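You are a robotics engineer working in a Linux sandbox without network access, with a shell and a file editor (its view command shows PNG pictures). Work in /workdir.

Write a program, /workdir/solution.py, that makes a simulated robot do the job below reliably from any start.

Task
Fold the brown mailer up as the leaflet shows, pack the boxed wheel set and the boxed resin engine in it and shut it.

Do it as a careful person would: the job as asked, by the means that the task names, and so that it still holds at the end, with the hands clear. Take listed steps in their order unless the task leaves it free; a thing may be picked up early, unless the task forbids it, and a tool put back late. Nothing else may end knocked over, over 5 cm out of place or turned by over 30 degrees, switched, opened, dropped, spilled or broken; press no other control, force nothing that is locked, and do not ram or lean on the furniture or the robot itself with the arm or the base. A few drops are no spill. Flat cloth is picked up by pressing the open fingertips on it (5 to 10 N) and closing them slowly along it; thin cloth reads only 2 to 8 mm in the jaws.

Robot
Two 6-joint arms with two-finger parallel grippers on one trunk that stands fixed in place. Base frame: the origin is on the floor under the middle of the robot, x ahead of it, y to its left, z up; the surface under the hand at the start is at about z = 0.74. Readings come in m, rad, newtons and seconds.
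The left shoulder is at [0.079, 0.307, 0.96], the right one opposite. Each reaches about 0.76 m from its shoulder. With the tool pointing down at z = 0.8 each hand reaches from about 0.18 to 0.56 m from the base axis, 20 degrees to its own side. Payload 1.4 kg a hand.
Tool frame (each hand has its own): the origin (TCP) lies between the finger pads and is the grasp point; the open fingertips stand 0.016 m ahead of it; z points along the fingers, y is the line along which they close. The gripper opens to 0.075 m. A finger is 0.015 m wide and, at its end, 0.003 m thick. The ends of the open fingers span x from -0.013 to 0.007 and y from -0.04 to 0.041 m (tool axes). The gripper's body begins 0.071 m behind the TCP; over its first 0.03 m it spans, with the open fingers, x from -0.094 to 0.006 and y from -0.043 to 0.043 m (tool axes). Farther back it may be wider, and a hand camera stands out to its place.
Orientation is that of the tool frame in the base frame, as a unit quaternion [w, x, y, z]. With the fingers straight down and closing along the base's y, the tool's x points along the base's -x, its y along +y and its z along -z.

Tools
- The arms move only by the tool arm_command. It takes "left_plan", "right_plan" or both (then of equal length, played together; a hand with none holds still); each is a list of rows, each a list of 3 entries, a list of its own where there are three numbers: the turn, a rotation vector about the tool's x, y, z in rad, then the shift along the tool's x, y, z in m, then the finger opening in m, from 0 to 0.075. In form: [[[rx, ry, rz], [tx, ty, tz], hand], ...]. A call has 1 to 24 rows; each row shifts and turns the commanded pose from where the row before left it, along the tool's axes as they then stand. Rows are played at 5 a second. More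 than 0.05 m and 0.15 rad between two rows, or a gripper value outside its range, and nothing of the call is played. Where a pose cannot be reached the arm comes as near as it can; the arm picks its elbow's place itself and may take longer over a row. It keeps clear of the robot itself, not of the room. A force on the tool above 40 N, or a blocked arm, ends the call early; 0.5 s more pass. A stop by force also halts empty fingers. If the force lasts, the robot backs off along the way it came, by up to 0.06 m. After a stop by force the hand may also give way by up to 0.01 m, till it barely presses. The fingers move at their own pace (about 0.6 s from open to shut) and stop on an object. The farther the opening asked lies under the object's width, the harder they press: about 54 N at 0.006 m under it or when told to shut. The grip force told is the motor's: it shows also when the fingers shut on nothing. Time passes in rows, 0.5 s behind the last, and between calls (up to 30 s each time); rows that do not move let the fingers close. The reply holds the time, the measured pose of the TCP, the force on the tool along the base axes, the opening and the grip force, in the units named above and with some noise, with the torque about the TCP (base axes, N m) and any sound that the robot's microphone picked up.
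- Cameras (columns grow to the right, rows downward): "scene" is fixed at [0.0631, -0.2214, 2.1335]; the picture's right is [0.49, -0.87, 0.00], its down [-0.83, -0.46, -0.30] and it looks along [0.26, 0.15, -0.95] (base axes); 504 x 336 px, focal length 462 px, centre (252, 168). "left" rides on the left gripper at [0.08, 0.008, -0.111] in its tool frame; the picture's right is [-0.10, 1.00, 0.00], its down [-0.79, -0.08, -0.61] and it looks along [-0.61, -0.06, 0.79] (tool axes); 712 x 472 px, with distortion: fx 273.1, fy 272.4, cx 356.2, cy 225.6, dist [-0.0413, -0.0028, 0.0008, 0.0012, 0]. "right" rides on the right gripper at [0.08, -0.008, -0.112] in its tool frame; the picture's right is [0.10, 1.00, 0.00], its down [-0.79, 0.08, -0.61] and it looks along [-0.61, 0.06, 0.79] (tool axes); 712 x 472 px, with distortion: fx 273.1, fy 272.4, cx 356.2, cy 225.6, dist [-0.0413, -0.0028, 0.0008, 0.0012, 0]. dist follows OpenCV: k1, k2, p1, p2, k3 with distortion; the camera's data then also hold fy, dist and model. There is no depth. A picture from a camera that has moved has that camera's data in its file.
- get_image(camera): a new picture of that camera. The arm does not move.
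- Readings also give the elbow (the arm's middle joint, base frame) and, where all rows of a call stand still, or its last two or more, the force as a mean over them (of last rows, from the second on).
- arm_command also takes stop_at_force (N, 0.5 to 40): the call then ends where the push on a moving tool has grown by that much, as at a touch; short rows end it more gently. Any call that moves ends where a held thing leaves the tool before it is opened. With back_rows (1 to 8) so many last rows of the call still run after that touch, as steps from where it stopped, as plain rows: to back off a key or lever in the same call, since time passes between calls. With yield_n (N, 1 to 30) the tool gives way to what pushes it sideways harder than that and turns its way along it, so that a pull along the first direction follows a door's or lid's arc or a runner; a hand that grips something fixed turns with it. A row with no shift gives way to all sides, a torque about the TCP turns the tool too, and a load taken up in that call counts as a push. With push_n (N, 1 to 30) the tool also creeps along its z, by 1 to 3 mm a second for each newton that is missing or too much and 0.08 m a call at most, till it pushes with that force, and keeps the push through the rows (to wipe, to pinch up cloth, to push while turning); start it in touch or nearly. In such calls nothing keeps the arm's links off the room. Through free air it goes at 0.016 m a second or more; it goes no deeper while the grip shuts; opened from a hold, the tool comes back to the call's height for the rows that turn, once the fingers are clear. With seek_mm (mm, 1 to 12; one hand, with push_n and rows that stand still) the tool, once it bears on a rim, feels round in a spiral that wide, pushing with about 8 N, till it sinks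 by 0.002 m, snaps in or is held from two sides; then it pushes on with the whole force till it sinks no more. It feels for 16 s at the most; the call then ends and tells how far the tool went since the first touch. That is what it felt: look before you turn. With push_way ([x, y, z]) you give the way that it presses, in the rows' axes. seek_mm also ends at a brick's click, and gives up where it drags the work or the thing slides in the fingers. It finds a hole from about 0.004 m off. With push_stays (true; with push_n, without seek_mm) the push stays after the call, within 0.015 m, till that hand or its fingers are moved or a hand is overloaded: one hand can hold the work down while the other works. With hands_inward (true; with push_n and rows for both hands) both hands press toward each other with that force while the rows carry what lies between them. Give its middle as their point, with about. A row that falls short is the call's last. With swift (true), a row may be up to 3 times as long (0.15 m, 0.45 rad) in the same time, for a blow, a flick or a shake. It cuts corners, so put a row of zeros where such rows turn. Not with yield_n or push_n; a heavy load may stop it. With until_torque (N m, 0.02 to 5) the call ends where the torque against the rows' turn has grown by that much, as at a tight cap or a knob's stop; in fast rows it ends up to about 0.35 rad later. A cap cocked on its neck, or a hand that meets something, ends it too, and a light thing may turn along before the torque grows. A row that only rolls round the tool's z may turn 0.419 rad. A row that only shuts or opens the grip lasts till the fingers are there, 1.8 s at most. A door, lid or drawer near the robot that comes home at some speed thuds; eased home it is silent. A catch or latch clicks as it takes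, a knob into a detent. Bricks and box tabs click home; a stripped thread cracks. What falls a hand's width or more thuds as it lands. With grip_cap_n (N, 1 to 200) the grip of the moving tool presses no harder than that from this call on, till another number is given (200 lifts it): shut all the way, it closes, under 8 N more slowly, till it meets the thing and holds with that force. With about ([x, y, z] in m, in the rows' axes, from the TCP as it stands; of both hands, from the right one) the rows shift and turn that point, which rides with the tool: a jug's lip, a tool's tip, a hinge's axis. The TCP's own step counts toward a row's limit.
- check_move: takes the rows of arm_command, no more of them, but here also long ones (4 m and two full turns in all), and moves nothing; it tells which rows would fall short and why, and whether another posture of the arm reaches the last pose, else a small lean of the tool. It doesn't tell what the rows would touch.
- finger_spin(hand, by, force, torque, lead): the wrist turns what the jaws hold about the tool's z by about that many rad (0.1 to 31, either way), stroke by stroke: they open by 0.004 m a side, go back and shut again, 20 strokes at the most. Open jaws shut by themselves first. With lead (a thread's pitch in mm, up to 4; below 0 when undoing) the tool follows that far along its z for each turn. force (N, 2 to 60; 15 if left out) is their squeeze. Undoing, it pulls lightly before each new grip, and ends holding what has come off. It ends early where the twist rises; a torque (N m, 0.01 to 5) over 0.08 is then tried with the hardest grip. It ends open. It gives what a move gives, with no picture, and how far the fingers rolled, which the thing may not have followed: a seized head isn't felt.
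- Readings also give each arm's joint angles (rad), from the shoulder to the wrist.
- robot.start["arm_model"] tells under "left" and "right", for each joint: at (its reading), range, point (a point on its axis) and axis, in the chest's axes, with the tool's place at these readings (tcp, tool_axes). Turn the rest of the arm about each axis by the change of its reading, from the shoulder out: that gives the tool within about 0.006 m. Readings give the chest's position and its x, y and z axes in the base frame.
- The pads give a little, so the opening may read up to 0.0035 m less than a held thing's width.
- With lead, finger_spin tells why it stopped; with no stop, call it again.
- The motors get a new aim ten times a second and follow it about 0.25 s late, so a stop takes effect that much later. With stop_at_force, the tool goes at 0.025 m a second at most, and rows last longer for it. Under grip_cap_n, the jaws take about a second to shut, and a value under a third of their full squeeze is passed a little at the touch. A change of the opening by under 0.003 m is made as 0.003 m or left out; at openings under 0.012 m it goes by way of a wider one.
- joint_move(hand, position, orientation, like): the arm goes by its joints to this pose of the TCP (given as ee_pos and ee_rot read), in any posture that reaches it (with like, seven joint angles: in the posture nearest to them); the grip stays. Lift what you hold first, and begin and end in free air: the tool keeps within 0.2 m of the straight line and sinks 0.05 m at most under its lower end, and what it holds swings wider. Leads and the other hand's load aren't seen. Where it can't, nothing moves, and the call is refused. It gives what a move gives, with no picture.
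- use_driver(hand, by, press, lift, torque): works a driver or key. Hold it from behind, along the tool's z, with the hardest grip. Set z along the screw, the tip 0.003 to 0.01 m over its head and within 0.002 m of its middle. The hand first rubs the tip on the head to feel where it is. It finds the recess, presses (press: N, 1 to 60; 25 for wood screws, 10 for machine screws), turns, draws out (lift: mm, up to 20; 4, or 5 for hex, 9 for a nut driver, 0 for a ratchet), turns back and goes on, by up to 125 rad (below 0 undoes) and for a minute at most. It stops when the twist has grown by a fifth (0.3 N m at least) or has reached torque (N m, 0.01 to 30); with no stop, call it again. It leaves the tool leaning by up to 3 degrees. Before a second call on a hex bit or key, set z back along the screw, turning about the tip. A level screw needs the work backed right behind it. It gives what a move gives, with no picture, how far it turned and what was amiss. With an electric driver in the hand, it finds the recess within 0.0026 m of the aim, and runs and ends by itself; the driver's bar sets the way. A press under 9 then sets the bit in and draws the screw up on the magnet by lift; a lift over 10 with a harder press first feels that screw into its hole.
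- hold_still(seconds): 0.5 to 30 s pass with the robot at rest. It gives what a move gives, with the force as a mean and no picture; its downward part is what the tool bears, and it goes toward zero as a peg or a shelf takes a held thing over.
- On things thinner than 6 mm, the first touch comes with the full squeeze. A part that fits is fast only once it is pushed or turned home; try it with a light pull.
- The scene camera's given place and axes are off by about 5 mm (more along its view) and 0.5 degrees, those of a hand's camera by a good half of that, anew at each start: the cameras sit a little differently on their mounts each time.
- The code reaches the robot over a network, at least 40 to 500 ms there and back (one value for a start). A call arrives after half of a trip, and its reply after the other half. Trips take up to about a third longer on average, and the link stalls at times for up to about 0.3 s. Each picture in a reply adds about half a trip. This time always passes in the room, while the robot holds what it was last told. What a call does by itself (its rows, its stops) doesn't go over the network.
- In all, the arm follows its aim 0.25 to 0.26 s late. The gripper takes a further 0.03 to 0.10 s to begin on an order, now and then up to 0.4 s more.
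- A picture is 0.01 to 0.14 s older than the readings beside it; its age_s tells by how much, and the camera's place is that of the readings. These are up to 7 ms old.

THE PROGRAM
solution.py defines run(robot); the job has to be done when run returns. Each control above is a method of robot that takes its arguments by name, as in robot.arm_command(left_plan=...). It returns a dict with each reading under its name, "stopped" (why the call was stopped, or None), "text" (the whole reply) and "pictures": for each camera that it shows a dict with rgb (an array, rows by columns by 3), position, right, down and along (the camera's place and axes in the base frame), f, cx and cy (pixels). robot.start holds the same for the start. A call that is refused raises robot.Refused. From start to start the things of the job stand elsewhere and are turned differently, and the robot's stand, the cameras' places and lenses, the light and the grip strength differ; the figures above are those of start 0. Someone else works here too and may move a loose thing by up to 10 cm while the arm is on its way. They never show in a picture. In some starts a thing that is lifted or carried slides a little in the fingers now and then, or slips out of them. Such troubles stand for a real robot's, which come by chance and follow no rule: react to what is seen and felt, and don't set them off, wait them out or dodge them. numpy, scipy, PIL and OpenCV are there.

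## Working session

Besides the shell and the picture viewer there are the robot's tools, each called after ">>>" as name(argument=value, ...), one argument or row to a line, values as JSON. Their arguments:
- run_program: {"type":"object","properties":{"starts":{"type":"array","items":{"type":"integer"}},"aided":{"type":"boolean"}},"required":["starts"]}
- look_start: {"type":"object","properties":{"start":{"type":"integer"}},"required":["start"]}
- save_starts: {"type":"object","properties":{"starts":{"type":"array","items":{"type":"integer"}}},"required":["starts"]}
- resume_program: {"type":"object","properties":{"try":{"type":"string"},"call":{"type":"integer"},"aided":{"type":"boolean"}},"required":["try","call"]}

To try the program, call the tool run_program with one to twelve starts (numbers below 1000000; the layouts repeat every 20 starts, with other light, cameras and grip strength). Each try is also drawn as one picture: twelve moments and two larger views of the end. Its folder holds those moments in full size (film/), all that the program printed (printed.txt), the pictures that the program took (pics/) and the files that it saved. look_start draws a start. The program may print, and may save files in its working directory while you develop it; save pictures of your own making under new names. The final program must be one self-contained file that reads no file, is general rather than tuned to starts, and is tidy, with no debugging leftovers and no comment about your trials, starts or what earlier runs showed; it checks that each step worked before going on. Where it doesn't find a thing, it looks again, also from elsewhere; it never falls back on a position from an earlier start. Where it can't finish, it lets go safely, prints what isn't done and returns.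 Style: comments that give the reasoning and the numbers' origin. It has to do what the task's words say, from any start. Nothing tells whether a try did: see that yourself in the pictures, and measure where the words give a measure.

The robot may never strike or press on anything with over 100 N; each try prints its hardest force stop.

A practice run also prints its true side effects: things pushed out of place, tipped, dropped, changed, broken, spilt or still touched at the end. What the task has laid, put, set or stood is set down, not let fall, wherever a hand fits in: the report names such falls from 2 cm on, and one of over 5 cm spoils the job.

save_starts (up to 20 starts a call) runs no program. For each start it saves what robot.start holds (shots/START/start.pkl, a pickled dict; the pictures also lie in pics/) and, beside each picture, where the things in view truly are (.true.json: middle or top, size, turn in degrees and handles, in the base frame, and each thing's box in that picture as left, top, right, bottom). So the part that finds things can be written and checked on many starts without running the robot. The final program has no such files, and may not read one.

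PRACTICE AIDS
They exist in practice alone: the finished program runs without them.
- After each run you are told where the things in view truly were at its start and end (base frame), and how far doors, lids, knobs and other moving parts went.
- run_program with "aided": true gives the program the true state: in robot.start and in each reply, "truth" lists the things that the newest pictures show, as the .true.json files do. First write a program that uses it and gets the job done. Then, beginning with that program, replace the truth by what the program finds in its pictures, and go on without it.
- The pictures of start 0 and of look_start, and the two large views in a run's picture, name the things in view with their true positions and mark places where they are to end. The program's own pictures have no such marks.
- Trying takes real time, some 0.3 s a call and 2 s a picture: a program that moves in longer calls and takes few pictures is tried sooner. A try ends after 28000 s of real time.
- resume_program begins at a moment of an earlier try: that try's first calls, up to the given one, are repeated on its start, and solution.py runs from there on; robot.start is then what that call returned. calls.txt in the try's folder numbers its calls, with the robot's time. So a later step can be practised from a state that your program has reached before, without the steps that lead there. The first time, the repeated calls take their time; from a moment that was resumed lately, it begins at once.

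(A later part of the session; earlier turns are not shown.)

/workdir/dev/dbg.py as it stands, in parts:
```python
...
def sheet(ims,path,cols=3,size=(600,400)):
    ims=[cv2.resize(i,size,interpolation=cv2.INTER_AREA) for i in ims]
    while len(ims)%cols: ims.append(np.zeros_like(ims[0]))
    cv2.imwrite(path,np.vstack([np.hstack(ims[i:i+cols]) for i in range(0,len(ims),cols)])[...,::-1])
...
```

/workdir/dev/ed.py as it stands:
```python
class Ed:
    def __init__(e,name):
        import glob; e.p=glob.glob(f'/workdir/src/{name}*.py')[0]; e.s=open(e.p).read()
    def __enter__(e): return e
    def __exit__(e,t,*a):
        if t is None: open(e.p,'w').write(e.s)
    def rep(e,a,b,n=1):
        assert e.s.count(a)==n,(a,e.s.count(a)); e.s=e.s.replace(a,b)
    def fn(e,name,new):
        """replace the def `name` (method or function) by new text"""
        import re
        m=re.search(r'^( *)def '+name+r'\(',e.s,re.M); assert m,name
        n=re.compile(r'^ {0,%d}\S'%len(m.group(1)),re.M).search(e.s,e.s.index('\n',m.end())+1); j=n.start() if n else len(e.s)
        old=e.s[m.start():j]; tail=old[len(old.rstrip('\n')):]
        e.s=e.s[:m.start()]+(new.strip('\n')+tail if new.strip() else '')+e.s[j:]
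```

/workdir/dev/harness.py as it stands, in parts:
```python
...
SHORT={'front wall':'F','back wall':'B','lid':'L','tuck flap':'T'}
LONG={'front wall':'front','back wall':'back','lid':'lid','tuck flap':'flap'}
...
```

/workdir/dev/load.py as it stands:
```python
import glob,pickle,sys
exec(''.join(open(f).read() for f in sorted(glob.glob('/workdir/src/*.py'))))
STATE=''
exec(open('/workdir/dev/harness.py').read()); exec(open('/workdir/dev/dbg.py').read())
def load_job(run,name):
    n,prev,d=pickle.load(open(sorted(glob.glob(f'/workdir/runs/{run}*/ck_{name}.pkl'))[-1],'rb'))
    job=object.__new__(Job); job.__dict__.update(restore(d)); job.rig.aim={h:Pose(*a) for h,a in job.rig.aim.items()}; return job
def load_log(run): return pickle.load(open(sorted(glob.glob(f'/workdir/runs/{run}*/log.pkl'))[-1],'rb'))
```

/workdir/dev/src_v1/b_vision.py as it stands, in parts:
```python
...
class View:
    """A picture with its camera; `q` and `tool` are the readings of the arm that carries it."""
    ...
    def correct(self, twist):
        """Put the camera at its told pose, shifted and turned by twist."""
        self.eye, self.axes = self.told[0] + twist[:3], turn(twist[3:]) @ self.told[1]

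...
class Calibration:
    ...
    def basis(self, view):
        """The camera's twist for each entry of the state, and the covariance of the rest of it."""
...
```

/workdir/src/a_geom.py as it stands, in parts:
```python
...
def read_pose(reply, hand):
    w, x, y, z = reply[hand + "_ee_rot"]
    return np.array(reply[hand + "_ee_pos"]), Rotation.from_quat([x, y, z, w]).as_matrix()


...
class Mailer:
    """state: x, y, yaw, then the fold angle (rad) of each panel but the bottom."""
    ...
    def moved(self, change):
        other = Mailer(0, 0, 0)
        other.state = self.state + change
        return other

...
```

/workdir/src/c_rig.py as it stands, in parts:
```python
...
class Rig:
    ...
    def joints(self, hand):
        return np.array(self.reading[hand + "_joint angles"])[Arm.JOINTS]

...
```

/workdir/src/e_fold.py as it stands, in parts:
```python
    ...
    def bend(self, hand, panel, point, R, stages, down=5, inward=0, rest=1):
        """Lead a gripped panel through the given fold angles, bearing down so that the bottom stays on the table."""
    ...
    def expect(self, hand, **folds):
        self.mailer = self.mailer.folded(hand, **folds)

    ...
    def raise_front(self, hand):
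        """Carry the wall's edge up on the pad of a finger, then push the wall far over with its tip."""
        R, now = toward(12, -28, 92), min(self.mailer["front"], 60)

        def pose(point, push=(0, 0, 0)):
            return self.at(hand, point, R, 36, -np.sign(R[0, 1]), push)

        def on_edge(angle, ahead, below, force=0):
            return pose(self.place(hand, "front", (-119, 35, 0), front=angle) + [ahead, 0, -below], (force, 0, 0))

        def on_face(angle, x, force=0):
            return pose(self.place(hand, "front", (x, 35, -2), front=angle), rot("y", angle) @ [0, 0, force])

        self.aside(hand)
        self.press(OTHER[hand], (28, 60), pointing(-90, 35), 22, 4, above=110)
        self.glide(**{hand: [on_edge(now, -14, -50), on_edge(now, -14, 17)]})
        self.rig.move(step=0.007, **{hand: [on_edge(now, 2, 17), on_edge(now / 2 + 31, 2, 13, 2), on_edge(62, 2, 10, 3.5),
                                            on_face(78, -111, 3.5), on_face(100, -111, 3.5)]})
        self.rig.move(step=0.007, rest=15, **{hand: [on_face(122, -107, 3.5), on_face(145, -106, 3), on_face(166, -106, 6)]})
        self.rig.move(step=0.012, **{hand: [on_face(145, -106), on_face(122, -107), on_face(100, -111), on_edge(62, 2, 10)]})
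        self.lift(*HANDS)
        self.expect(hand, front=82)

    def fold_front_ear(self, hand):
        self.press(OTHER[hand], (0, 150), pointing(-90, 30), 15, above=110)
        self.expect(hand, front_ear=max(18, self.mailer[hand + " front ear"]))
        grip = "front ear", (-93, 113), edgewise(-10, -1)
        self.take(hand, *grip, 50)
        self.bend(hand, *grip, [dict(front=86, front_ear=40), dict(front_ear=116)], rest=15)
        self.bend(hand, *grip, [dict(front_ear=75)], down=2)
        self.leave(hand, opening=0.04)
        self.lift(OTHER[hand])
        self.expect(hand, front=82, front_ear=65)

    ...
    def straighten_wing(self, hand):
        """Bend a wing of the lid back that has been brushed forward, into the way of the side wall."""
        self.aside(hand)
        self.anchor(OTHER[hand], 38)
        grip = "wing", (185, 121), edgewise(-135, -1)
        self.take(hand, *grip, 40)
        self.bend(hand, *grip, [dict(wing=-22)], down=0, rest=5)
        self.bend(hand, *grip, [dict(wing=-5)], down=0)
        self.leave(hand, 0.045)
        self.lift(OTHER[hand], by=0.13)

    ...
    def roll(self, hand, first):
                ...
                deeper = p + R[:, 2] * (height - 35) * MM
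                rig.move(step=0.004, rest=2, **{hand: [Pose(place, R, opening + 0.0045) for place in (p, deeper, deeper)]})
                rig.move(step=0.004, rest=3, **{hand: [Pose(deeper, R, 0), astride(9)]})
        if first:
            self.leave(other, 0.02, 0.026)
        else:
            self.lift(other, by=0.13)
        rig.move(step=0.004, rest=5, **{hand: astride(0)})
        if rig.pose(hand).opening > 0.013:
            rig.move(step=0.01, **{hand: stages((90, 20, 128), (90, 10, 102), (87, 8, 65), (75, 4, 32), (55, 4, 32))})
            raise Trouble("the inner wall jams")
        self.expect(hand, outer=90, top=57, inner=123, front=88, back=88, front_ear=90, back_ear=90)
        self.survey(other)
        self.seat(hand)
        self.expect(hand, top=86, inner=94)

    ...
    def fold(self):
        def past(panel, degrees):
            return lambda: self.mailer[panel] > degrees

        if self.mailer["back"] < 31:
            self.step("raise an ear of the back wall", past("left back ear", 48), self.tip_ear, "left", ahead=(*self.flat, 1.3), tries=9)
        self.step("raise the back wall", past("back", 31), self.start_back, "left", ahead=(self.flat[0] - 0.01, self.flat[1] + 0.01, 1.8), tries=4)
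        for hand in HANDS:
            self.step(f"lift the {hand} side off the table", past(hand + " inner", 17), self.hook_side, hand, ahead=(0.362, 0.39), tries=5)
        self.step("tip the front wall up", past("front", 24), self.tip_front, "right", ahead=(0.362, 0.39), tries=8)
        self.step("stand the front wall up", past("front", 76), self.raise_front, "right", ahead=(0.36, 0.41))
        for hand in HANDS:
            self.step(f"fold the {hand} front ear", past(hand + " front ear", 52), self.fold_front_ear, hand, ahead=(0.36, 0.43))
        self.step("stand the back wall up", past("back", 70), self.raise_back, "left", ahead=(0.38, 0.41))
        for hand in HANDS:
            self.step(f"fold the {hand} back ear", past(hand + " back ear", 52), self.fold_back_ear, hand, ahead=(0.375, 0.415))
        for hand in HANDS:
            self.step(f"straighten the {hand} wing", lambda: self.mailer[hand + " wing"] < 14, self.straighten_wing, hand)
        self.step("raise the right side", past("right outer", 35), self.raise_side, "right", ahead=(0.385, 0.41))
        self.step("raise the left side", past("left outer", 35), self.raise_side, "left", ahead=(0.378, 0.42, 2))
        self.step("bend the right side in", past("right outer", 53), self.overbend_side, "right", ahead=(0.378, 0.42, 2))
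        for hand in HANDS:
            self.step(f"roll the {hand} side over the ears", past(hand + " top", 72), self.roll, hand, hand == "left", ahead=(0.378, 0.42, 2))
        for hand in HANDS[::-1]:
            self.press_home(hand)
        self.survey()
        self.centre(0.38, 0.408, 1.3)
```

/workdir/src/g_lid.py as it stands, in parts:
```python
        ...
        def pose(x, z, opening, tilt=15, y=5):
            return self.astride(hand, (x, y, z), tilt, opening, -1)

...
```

```bash
cd /workdir; cat > /tmp/e1.py <<'EOF'
exec(open('/workdir/dev/ed.py').read())
with Ed('e_') as e:
    e.rep("[on_face(122, -107, 3.5), on_face(145, -106, 3), on_face(166, -106, 6)]","[on_face(122, -107, 3.5), on_face(142, -106, 5)]")
    e.rep("[on_face(145, -106), on_face(122, -107), on_face(100, -111), on_edge(62, 2, 10)]","[on_face(122, -107), on_face(100, -111), on_edge(62, 2, 10)]")
    e.rep('''        self.expect(hand, front_ear=max(18, self.mailer[hand + " front ear"]))
''','''        now = self.mailer[hand + " front ear"]
        self.expect(hand, front_ear=np.clip(18, now, now + 24))
''')
    e.rep('self.mailer[hand + " wing"] < 14','self.mailer[hand + " wing"] < 0')
    e.rep("[dict(wing=-22)], down=0, rest=5)\n        self.bend(hand, *grip, [dict(wing=-5)]","[dict(wing=-27)], down=0, rest=5)\n        self.bend(hand, *grip, [dict(wing=-11)]")
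    e.rep("rig.pose(hand).opening > 0.013","rig.pose(hand).opening > 0.015")
EOF
python3 /tmp/e1.py; cat src/b_vision.py; cat dev/dbg.py
```

```text
# --------------------------------------------------------------------------- pictures

class View:
    """A picture with its camera; `q` and `tool` are the readings of the arm that carries it."""

    def __init__(self, name, picture, q=None, tool=None):
        self.name, self.q, self.tool = name, q, tool
        self.rgb = np.asarray(picture["rgb"])
        self.focal = np.array([picture["f"], picture.get("fy", picture["f"])])
        self.centre = np.array([picture["cx"], picture["cy"]]) - 0.5
        self.dist = np.asarray(picture.get("dist", np.zeros(5)), float)
        axes = np.array([picture["right"], picture["down"], picture["along"]]).T
        self.told = np.array(picture["position"], float), turn(rotvec(axes))
        self.eye, self.axes = self.told
        colour = self.rgb.astype(np.float32)
        self.log = np.log((colour[..., 0] + colour[..., 1]) / 2 + 8)
        # Card and wood are warm in colour. The robot's grey parts and the leaflet are not.
        soft = cv2.GaussianBlur(colour, (0, 0), 1.0)
        foreign = ((soft[..., 0] < 60) | (soft[..., 0] - soft[..., 2] < 26)).astype(np.uint8)
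        foreign = cv2.morphologyEx(foreign, cv2.MORPH_OPEN, np.ones((5, 5), np.uint8))
        self.usable = 1 - cv2.dilate(foreign, np.ones((7, 7), np.uint8))

    def correct(self, twist):
        """Put the camera at its told pose, shifted and turned by twist."""
        self.eye, self.axes = self.told[0] + twist[:3], turn(twist[3:]) @ self.told[1]

    def project(self, points):
        """Pixels of points; those out of the lens's field go far off the picture."""
        c = (points - self.eye) @ self.axes
        xy = c[..., :2] / np.maximum(c[..., 2:], 1e-3)
        x, y, r2 = xy[..., 0], xy[..., 1], dot(xy, xy)
        k1, k2, p1, p2, k3 = self.dist
        gain = 1 + r2 * (k1 + r2 * (k2 + r2 * k3))
        bent = np.stack([x * gain + 2 * p1 * x * y + p2 * (r2 + 2 * x * x),
                         y * gain + p1 * (r2 + 2 * y * y) + 2 * p2 * x * y], -1)
        return np.where(((r2 < 4) & (c[..., 2] > 0.01))[..., None], bent * self.focal + self.centre, -1000.0)

    @staticmethod
    def sample(image, pixels, how=cv2.INTER_LINEAR):
        grid = pixels.astype(np.float32).reshape(pixels.shape[0], -1, 2)
        return cv2.remap(image, grid, None, how).reshape(pixels.shape[:-1] + image.shape[2:])

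    def evidence(self, mailer, reach):
        """How much the picture looks like an edge at up to `reach` pixels across each visible mark."""
        k, at, normal, face = mailer.marks(self.eye)
        sight = unit(self.eye - at)
        crease = MARK_CREASE[k]
        cut_shows = (dot(sight, normal) > 0.12) & ~crease
        at = at + face * (np.sign(dot(sight, face)) * ~cut_shows * CARD / 2 * MM)[:, None]
        pixel = self.project(at)
        along = unit(self.project(at + np.cross(face, normal) * MM) - pixel)
        across = along[:, ::-1] * [-1, 1]
        across *= np.sign(dot(self.project(at + normal * MM) - pixel, across))[:, None]
        offsets = np.arange(-reach - 6, reach + 6.1, 0.5)
        line = pixel[:, None] + offsets[:, None] * across[:, None]
        profile = np.mean([self.sample(self.log, line + i * along[:, None]) for i in (-1.5, -0.5, 0.5, 1.5)], 0)
        usable = self.sample(self.usable, line, cv2.INTER_NEAREST)
        usable = cv2.erode(usable, np.ones((1, 9), np.uint8))
        # Flat on the table, a far edge is a step to the brighter wood, a near edge a thin dark
        # line (the cut face) and a crease a wide, faint one.
        step = gaussian_filter1d(profile, 1.6, order=1) * 6
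        thin = gaussian_filter1d(profile, 2.2, order=2) * 14
        wide = gaussian_filter1d(profile, 4.0, order=2) * 60
        strength = np.where(crease[:, None], wide, np.where(cut_shows[:, None], thin, step))
        strength = np.tanh(np.maximum(strength, 0) / 0.15) * usable
        return k, at, pixel, across, offsets[12:-12], strength[:, 12:-12], usable[:, len(offsets) // 2] > 0

    def slopes(self, mailer, k, at, pixel, across):
        """Pixels that each mark moves across its edge with the camera's twist and the mailer's state."""
        g = np.stack([dot(self.project(at + e * 1e-4) - pixel, across) for e in np.eye(3)], 1) / 1e-4
        g[np.abs(g).max(1) > 1e5] = 0
        return np.hstack([-g, -np.cross(at - self.eye, g), dot(mailer.motion(k, at), g[:, None])])


def fit(view, mailer, mean, cov, start=None, widths=(8, 5, 3, 2, 1.4, 1.2)):
    """Fit [camera twist, change of the mailer's state], with a Gaussian prior, to the picture's edges.

    Returns the values, the picture's information on them and, for each mark, how well it found
    an edge (nan where it is hidden)."""
    z = (mean if start is None else start).copy()
    for width in widths:
        view.correct(z[:6])
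        shape = mailer.moved(z[6:])
        k, at, pixel, across, offsets, strength, usable = view.evidence(shape, int(2.5 * width) + 1)
        J = view.slopes(shape, k, at, pixel, across)
        before, after = np.roll(strength, 1, 1), np.roll(strength, -1, 1)
        peaks = ((strength >= before) & (strength > after)) * strength ** 2
        places = offsets + np.clip((before - after) / 4 / np.minimum(before + after - 2 * strength, -1e-9), -0.25, 0.25)
        z0 = z
        for _ in range(5):
            pull = peaks * np.exp(-0.5 * ((places - (J @ (z - z0))[:, None]) / width) ** 2)
            total = pull.sum(1)
            found = total / (total + 0.1)
            # Neighbouring marks err alike, so about ten of them count as one measurement.
            weighted = J.T * found / (10 * width ** 2)
            info = weighted @ J
            target = weighted @ ((pull * places).sum(1) / (total + 1e-9) + J @ (z0 - mean))
            z = mean + cov @ np.linalg.solve(info @ cov + np.eye(len(z)), target)
    view.correct(z[:6])
    support = np.full(len(MARK_PANEL), np.nan)
    support[k[usable]] = found[usable]
    return z, info, support


def search_blank(view):
    """The likeliest (x, y, yaw) of the flat blank, by matching edge directions on the table's plane."""
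    cell = 0.003
    xs, ys = np.arange(-0.1, 0.9, cell), np.arange(-0.65, 0.65, cell)
    plane = np.stack(np.broadcast_arrays(xs[:, None], ys, TABLE + CARD * MM), -1)
    pixels = view.project(plane)
    flat = cv2.GaussianBlur(view.sample(cv2.GaussianBlur(view.log, (0, 0), 0.7), pixels), (0, 0), 0.8)
    usable = cv2.erode(view.sample(view.usable, pixels, cv2.INTER_NEAREST), np.ones((7, 7), np.uint8))
    gx, gy = np.gradient(flat)
    slope = gx + 1j * gy
    # Doubling the angle makes both signs of an edge alike; the wide mean takes out the wood's grain.
    field = slope ** 2 / (np.abs(slope) ** 2 + 0.015 ** 2) * usable
    field = np.dstack([field.real, field.imag]).astype(np.float32)
    field = (cv2.GaussianBlur(field, (0, 0), 1.2) - cv2.GaussianBlur(field, (0, 0), 6)) * usable[..., None]
    spectrum = np.fft.fft2(field[..., 0] + 1j * field[..., 1], (360, 450))
    best = (-np.inf,)
    for yaw in np.radians(np.arange(-60, 61, 2.5)):
        R = turn([0, 0, yaw])
        cells = np.round(MARK_AT @ R.T / cell).astype(int)
        pattern = np.zeros(spectrum.shape, complex)
        pattern[cells[:, 0], cells[:, 1]] = (MARK_NORMAL @ R.T @ [1, 1j, 0]) ** 2
        match = np.fft.ifft2(spectrum * np.conj(np.fft.fft2(pattern))).real[:len(xs), :len(ys)]
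        i, j = np.unravel_index(match.argmax(), match.shape)
        best = max(best, (match[i, j], xs[i], ys[j], yaw))
    return best


def find_fingertip(view, expected):
    """The pixel of a dark fingertip before a bright ground near `expected`, or None."""
    u, v = np.round(expected).astype(int) - 24
    zoom = 4
    patch = cv2.resize(view.rgb[v:v + 48, u:u + 48, 0].astype(np.float32), None, fx=zoom, fy=zoom)
    dark, ground = np.percentile(patch, 3), np.median(patch[:20 * zoom])
    _, labels, stats, _ = cv2.connectedComponentsWithStats((patch < (dark + ground) / 2).astype(np.uint8))
    if ground < 2 * dark or len(stats) < 2:
        return None
    rows, columns = np.nonzero(labels == 1 + stats[1:, cv2.CC_STAT_AREA].argmax())
    top = rows < rows.min() + 3 * zoom
    # The top three rows of a clean tip are four to seven pixels wide.
    if rows.min() == 0 or not 9 < top.sum() / zoom ** 2 < 24 or (rows < rows.min() + 10 * zoom).sum() > 130 * zoom ** 2:
        return None
    return np.array([u, v - 1.7]) + (np.array([columns[top].mean(), rows[top].mean()]) + 0.5) / zoom - 0.5


class Calibration:
    """A Kalman filter over the arms' errors, the cameras' mounts and the flat blank's place."""

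    ARM = {"left": slice(0, 15), "right": slice(15, 30)}
    MOUNT = {"left": slice(30, 36), "right": slice(36, 42), "scene": slice(42, 48)}
    PLACE = slice(48, 51)
    PLAY = np.radians([0.2, 0.15, 0.15, 0.25, 0.25, 0.35])   # backlash, anew in each picture
    FINGERTIPS = np.array([[0.005, -0.0398, 0.0165], [0.005, 0.0398, 0.0165]])

    def __init__(self, arms):
        self.arms = arms
        mount = np.r_[[0.003] * 3, [0.005] * 3]
        self.x = np.zeros(51)
        self.cov = np.diag(np.r_[Arm.SPREAD, Arm.SPREAD, mount, mount, 2.5 * mount, 0.03, 0.03, 0.08] ** 2)

    def basis(self, view):
        """The camera's twist for each entry of the state, and the covariance of the rest of it."""
        A, play = np.zeros((6, 51)), np.zeros((6, 6))
        if view.name == "scene":
            A[:, self.MOUNT["scene"]] = np.eye(6)
        else:
            arm = self.arms[view.name]
            A[:, self.ARM[view.name]] = arm.error_basis(view.q, view.told[0])
            A[:, self.MOUNT[view.name]] = np.kron(np.eye(2), view.tool[1])
            play = arm.jacobian(view.q, view.told[0]) * self.PLAY
        return A, play @ play.T

    def error(self, hand, q):
        """Shift and turn from the read pose of a hand to its true one."""
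        p, R, _, _ = self.arms[hand].forward(q)
        lever = R @ CAMERA       # the model was fitted at the camera
        twist = self.arms[hand].error_basis(q, p + lever) @ self.x[self.ARM[hand]]
        return twist[:3] + lever - turn(twist[3:]) @ lever, turn(twist[3:])

    def learn_mount(self, view):
        """Where the open fingertips show in the picture tells how the camera sits on the hand."""
        p, R = view.tool
        tips = p + self.FINGERTIPS @ R.T

        def pixels(mount):
            view.correct(np.kron(np.eye(2), R) @ mount)
            return view.project(tips).ravel()

        expected = pixels(np.zeros(6))
        seen = [find_fingertip(view, e) for e in expected.reshape(2, 2)]
        if any(s is None for s in seen):
            return False
        H = np.zeros((4, 51))
        H[:, self.MOUNT[view.name]] = np.array([pixels(e * 1e-3) - expected for e in np.eye(6)]).T / 1e-3
        surprise = np.ravel(seen) - expected - H @ self.x
        S = H @ self.cov @ H.T + 0.4 ** 2 * np.eye(4)
        if surprise @ np.linalg.solve(S, surprise) > 25:
            return False
        gain = self.cov @ H.T @ np.linalg.inv(S)
        self.x, self.cov = self.x + gain @ surprise, self.cov - gain @ S @ gain.T
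        return True

    def match(self, view, blank):
        """Fit the flat blank from several first guesses. Returns the marks' support and the new x, cov."""
        camera, play = self.basis(view)
        A = np.zeros((6 + len(blank.state), 51))
        A[:6], A[6:9, self.PLACE] = camera, np.eye(3)
        mean, cov = A @ self.x, A @ self.cov @ A.T
        cov[:6, :6] += play
        results = [fit(view, blank, mean, cov, start) for start in first_guesses(view, blank, mean, cov)]
        z, info, support = max(results, key=lambda result: np.nansum(result[2]))
        A, cov, info = A[:9], cov[:9, :9], info[:9, :9]
        gain = self.cov @ A.T @ np.linalg.inv(cov)
        shrink = cov - np.linalg.inv(np.linalg.inv(cov) + info)
        return support, self.x + gain @ (z - mean)[:9], self.cov - gain @ shrink @ gain.T


def first_guesses(view, mailer, mean, cov, count=3):
    """The prior's mean, and those of many draws from the prior that put the most marks on edges."""
    view.correct(mean[:6])
    shape = mailer.moved(mean[6:])
    reach = 60
    k, at, pixel, across, _, strength, _ = view.evidence(shape, reach)
    J = view.slopes(shape, k, at, pixel, across)
    values, vectors = np.linalg.eigh(cov)
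    root = vectors * np.sqrt(np.maximum(values, 0))
    random = np.random.default_rng(0)
    draws = random.standard_normal((3000, len(mean)))
    for blur, jitter in ((4, 0.3), (3, 0.15), (2, 0.08), (1.5, 0)):
        soft = gaussian_filter1d(strength, 2 * blur) - gaussian_filter1d(strength, 8 * blur)
        soft[:, [0, -1]] = 0
        cells = np.clip(2 * (draws @ (J @ root).T + reach) + 0.5, 0, 4 * reach).astype(int)
        draws = draws[np.argsort(-soft[np.arange(len(k)), cells].sum(1))[:40]]
        if jitter:
            draws = np.repeat(draws, 50, 0) + jitter * random.standard_normal((2000, len(mean)))
    return [mean] + [mean + root @ d for d in draws[:count * 8:8]]


def draw(view,mailer,support=None,zoom=1):
    im=cv2.resize(view.rgb,None,fx=zoom,fy=zoom,interpolation=cv2.INTER_CUBIC)
    k,at,pixel,*_=view.evidence(mailer,1)
    for i,p in zip(k,pixel):
        s=1 if support is None else support[i]
        col=(0,0,255) if np.isnan(s) else (0,255,0) if s>0.5 else (255,0,0)
        cv2.circle(im,(int((p[0]+.5)*zoom),int((p[1]+.5)*zoom)),1,col,-1)
    return im if view.name=='scene' else im[::-1,::-1].copy()
def sheet(ims,path,cols=3,size=(600,400)):
    ims=[cv2.resize(i,size,interpolation=cv2.INTER_AREA) for i in ims]
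    while len(ims)%cols: ims.append(np.zeros_like(ims[0]))
    cv2.imwrite(path,np.vstack([np.hstack(ims[i:i+cols]) for i in range(0,len(ims),cols)])[...,::-1])
import pickle,time,sys,glob
np.set_printoptions(precision=2,suppress=True,linewidth=200)
```

```bash
cd /workdir; cat > dev/mkset.py <<'EOF'
# mkset.py RUN...: survey picture pairs with prior and true state -> data/RUN.pkl
exec(open('/workdir/dev/load.py').read())
import os; os.makedirs('/workdir/data',exist_ok=True)
for d in sorted(sum((glob.glob(f'/workdir/runs/{r}*') for r in sys.argv[1:]),[])):
    name=d.split('/')[-1]; L=pickle.load(open(d+'/log.pkl','rb'))
    if not os.path.exists(d+'/ck_cal.pkl'): continue
    job=load_job(name,'cal')
    steps=[(int(l.split()[1]),' '.join(l.split()[2:-1])) for l in open(d+'/log.txt') if l.startswith('STEP')]
    ncal=pickle.load(open(d+'/ck_cal.pkl','rb'))[0]; out=[]; last=None
    for i,(a,b) in enumerate(zip(L,L[1:])):
        if a['n']>ncal and a.get('cam')=='left' and b.get('cam')=='right':
            t=b['true']; m=Mailer(*(np.array([t['M'][0]/1000,t['M'][1]/1000,np.radians(t['M'][3])])+job.off))
            for k,v in SHORT.items(): m[LONG[k]]=t.get(v,0)
            out.append(dict(n=a['n'],step=([w for n,w in steps if n<a['n']] or ['prepare'])[-1],prior=a['state'],true=m.state,last=a['state'] if last is None else last,lift=t['M'][2],pics=[{k:e[k] for k in('cam','pic','reading','x')} for e in(a,b)]))
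            last=m.state
    pickle.dump(out,open(f'/workdir/data/{name}.pkl','wb')); print(name,len(out))
EOF
python3 dev/mkset.py 092 093 094 | tr '\n' ' '
cat >> dev/load.py <<'EOF'
def view_of(job,e):
    h=e['cam']; job.rig.reading=e['reading']; job.rig.calibration.x=e['x']
    v=View(h,e['pic']) if h=='scene' else View(h,e['pic'],job.rig.joints(h),read_pose(e['reading'],h))
    v.correct(job.rig.calibration.basis(v)[0]@e['x']); return v
def load_set(name): return load_job(name,'cal'),pickle.load(open(f'/workdir/data/{name}.pkl','rb'))
def as_mailer(s): return Mailer(0,0,0).moved(s)
EOF
cat > /tmp/t1.py <<'EOF'
exec(open('/workdir/dev/load.py').read())
job,S=load_set('094_start32'); print([(i,s['n'],s['step'][:14]) for i,s in enumerate(S)])
ims=[]
for i in(9,14,19):
    for e in S[i]['pics']: ims.append(view_of(job,e).rgb[::-1,::-1].copy())
sheet(ims,'v/a.png',2,(712,472))
EOF
python3 /tmp/t1.py
```

```text
092_start21 38 092_start22 23 092_start26 44 092_start29 25 092_start34 36 092_start35 39 093_start23 41 093_start25 39 093_start27 42 093_start28 33 093_start30 10 093_start31 32 094_start23 43 094_start30 16 094_start31 30 094_start32 39 094_start33 28 094_start37 32 [(0, 55, 'prepare'), (1, 67, 'bring the mail'), (2, 77, 'raise an ear o'), (3, 87, 'raise an ear o'), (4, 101, 'raise an ear o'), (5, 112, 'raise the back'), (6, 124, 'raise the back'), (7, 136, 'bring the mail'), (8, 145, 'bring the mail'), (9, 155, 'lift the left '), (10, 165, 'lift the right'), (11, 175, 'tip the front '), (12, 185, 'tip the front '), (13, 196, 'stand the fron'), (14, 210, 'fold the left '), (15, 224, 'fold the right'), (16, 236, 'bring the mail'), (17, 254, 'stand the back'), (18, 268, 'fold the right'), (19, 282, 'raise the righ'), (20, 296, 'raise the left'), (21, 307, 'bend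 the right'), (22, 316, 'roll the left '), (23, 325, 'roll the left '), (24, 337, 'roll the left '), (25, 352, 'roll the left '), (26, 366, 'roll the right'), (27, 381, 'roll the right'), (28, 392, 'roll the right'), (29, 408, 'pack'), (30, 427, 'pack'), (31, 447, 'crease the lef'), (32, 464, 'crease the rig'), (33, 481, 'crease the tuc'), (34, 489, 'fold the tuck '), (35, 502, 'fold the right'), (36, 515, 'fold the left '), (37, 529, 'shut the lid'), (38, 538, 'shut the lid')]
```

View /workdir/v/a.png

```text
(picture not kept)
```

```bash
cd /workdir; cat > /tmp/t1.py <<'EOF'
exec(open('/workdir/dev/load.py').read())
job,S=load_set('094_start32')
ims=[]
for i in(22,24,30,36,37,38):
    for e in S[i]['pics']: ims.append(view_of(job,e).rgb[::-1,::-1][130:,130:590].copy())
sheet(ims,'v/a.png',4,(460,342))
EOF
python3 /tmp/t1.py
```

```text
(no output)
```

View /workdir/v/a.png

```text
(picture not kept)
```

```bash
cd /workdir; cat > /tmp/t1.py <<'EOF'
exec(open('/workdir/dev/load.py').read())
ims=[]
for run,i in(('094_start32',9),('094_start32',19),('094_start23',38),('093_start25',16),('093_start27',6),('093_start28',20),('092_start21',12),('092_start22',12),('092_start26',25),('092_start29',14),('092_start34',20),('094_start37',14)):
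    job,S=load_set(run); v=view_of(job,S[i]['pics'][i%2])
    c=cv2.GaussianBlur(v.rgb.astype(np.float32),(0,0),1.3); R,G,B=np.log(c+3).transpose(2,0,1)
    h=(R-G)-0.45*(G-B); warm=(R-B>0.25); w=np.median(h[warm&(R>np.percentile(R[warm],50))])
    g=np.clip(60+(h-w)*2200,0,255); im=np.dstack([g,g,g]); im[~warm]=(0,0,90); ims.append(im.astype(np.uint8)[::-1,::-1][100:].copy())
sheet(ims,'v/a.png',3,(534,279))
EOF
python3 /tmp/t1.py
```

```text
(no output)
```

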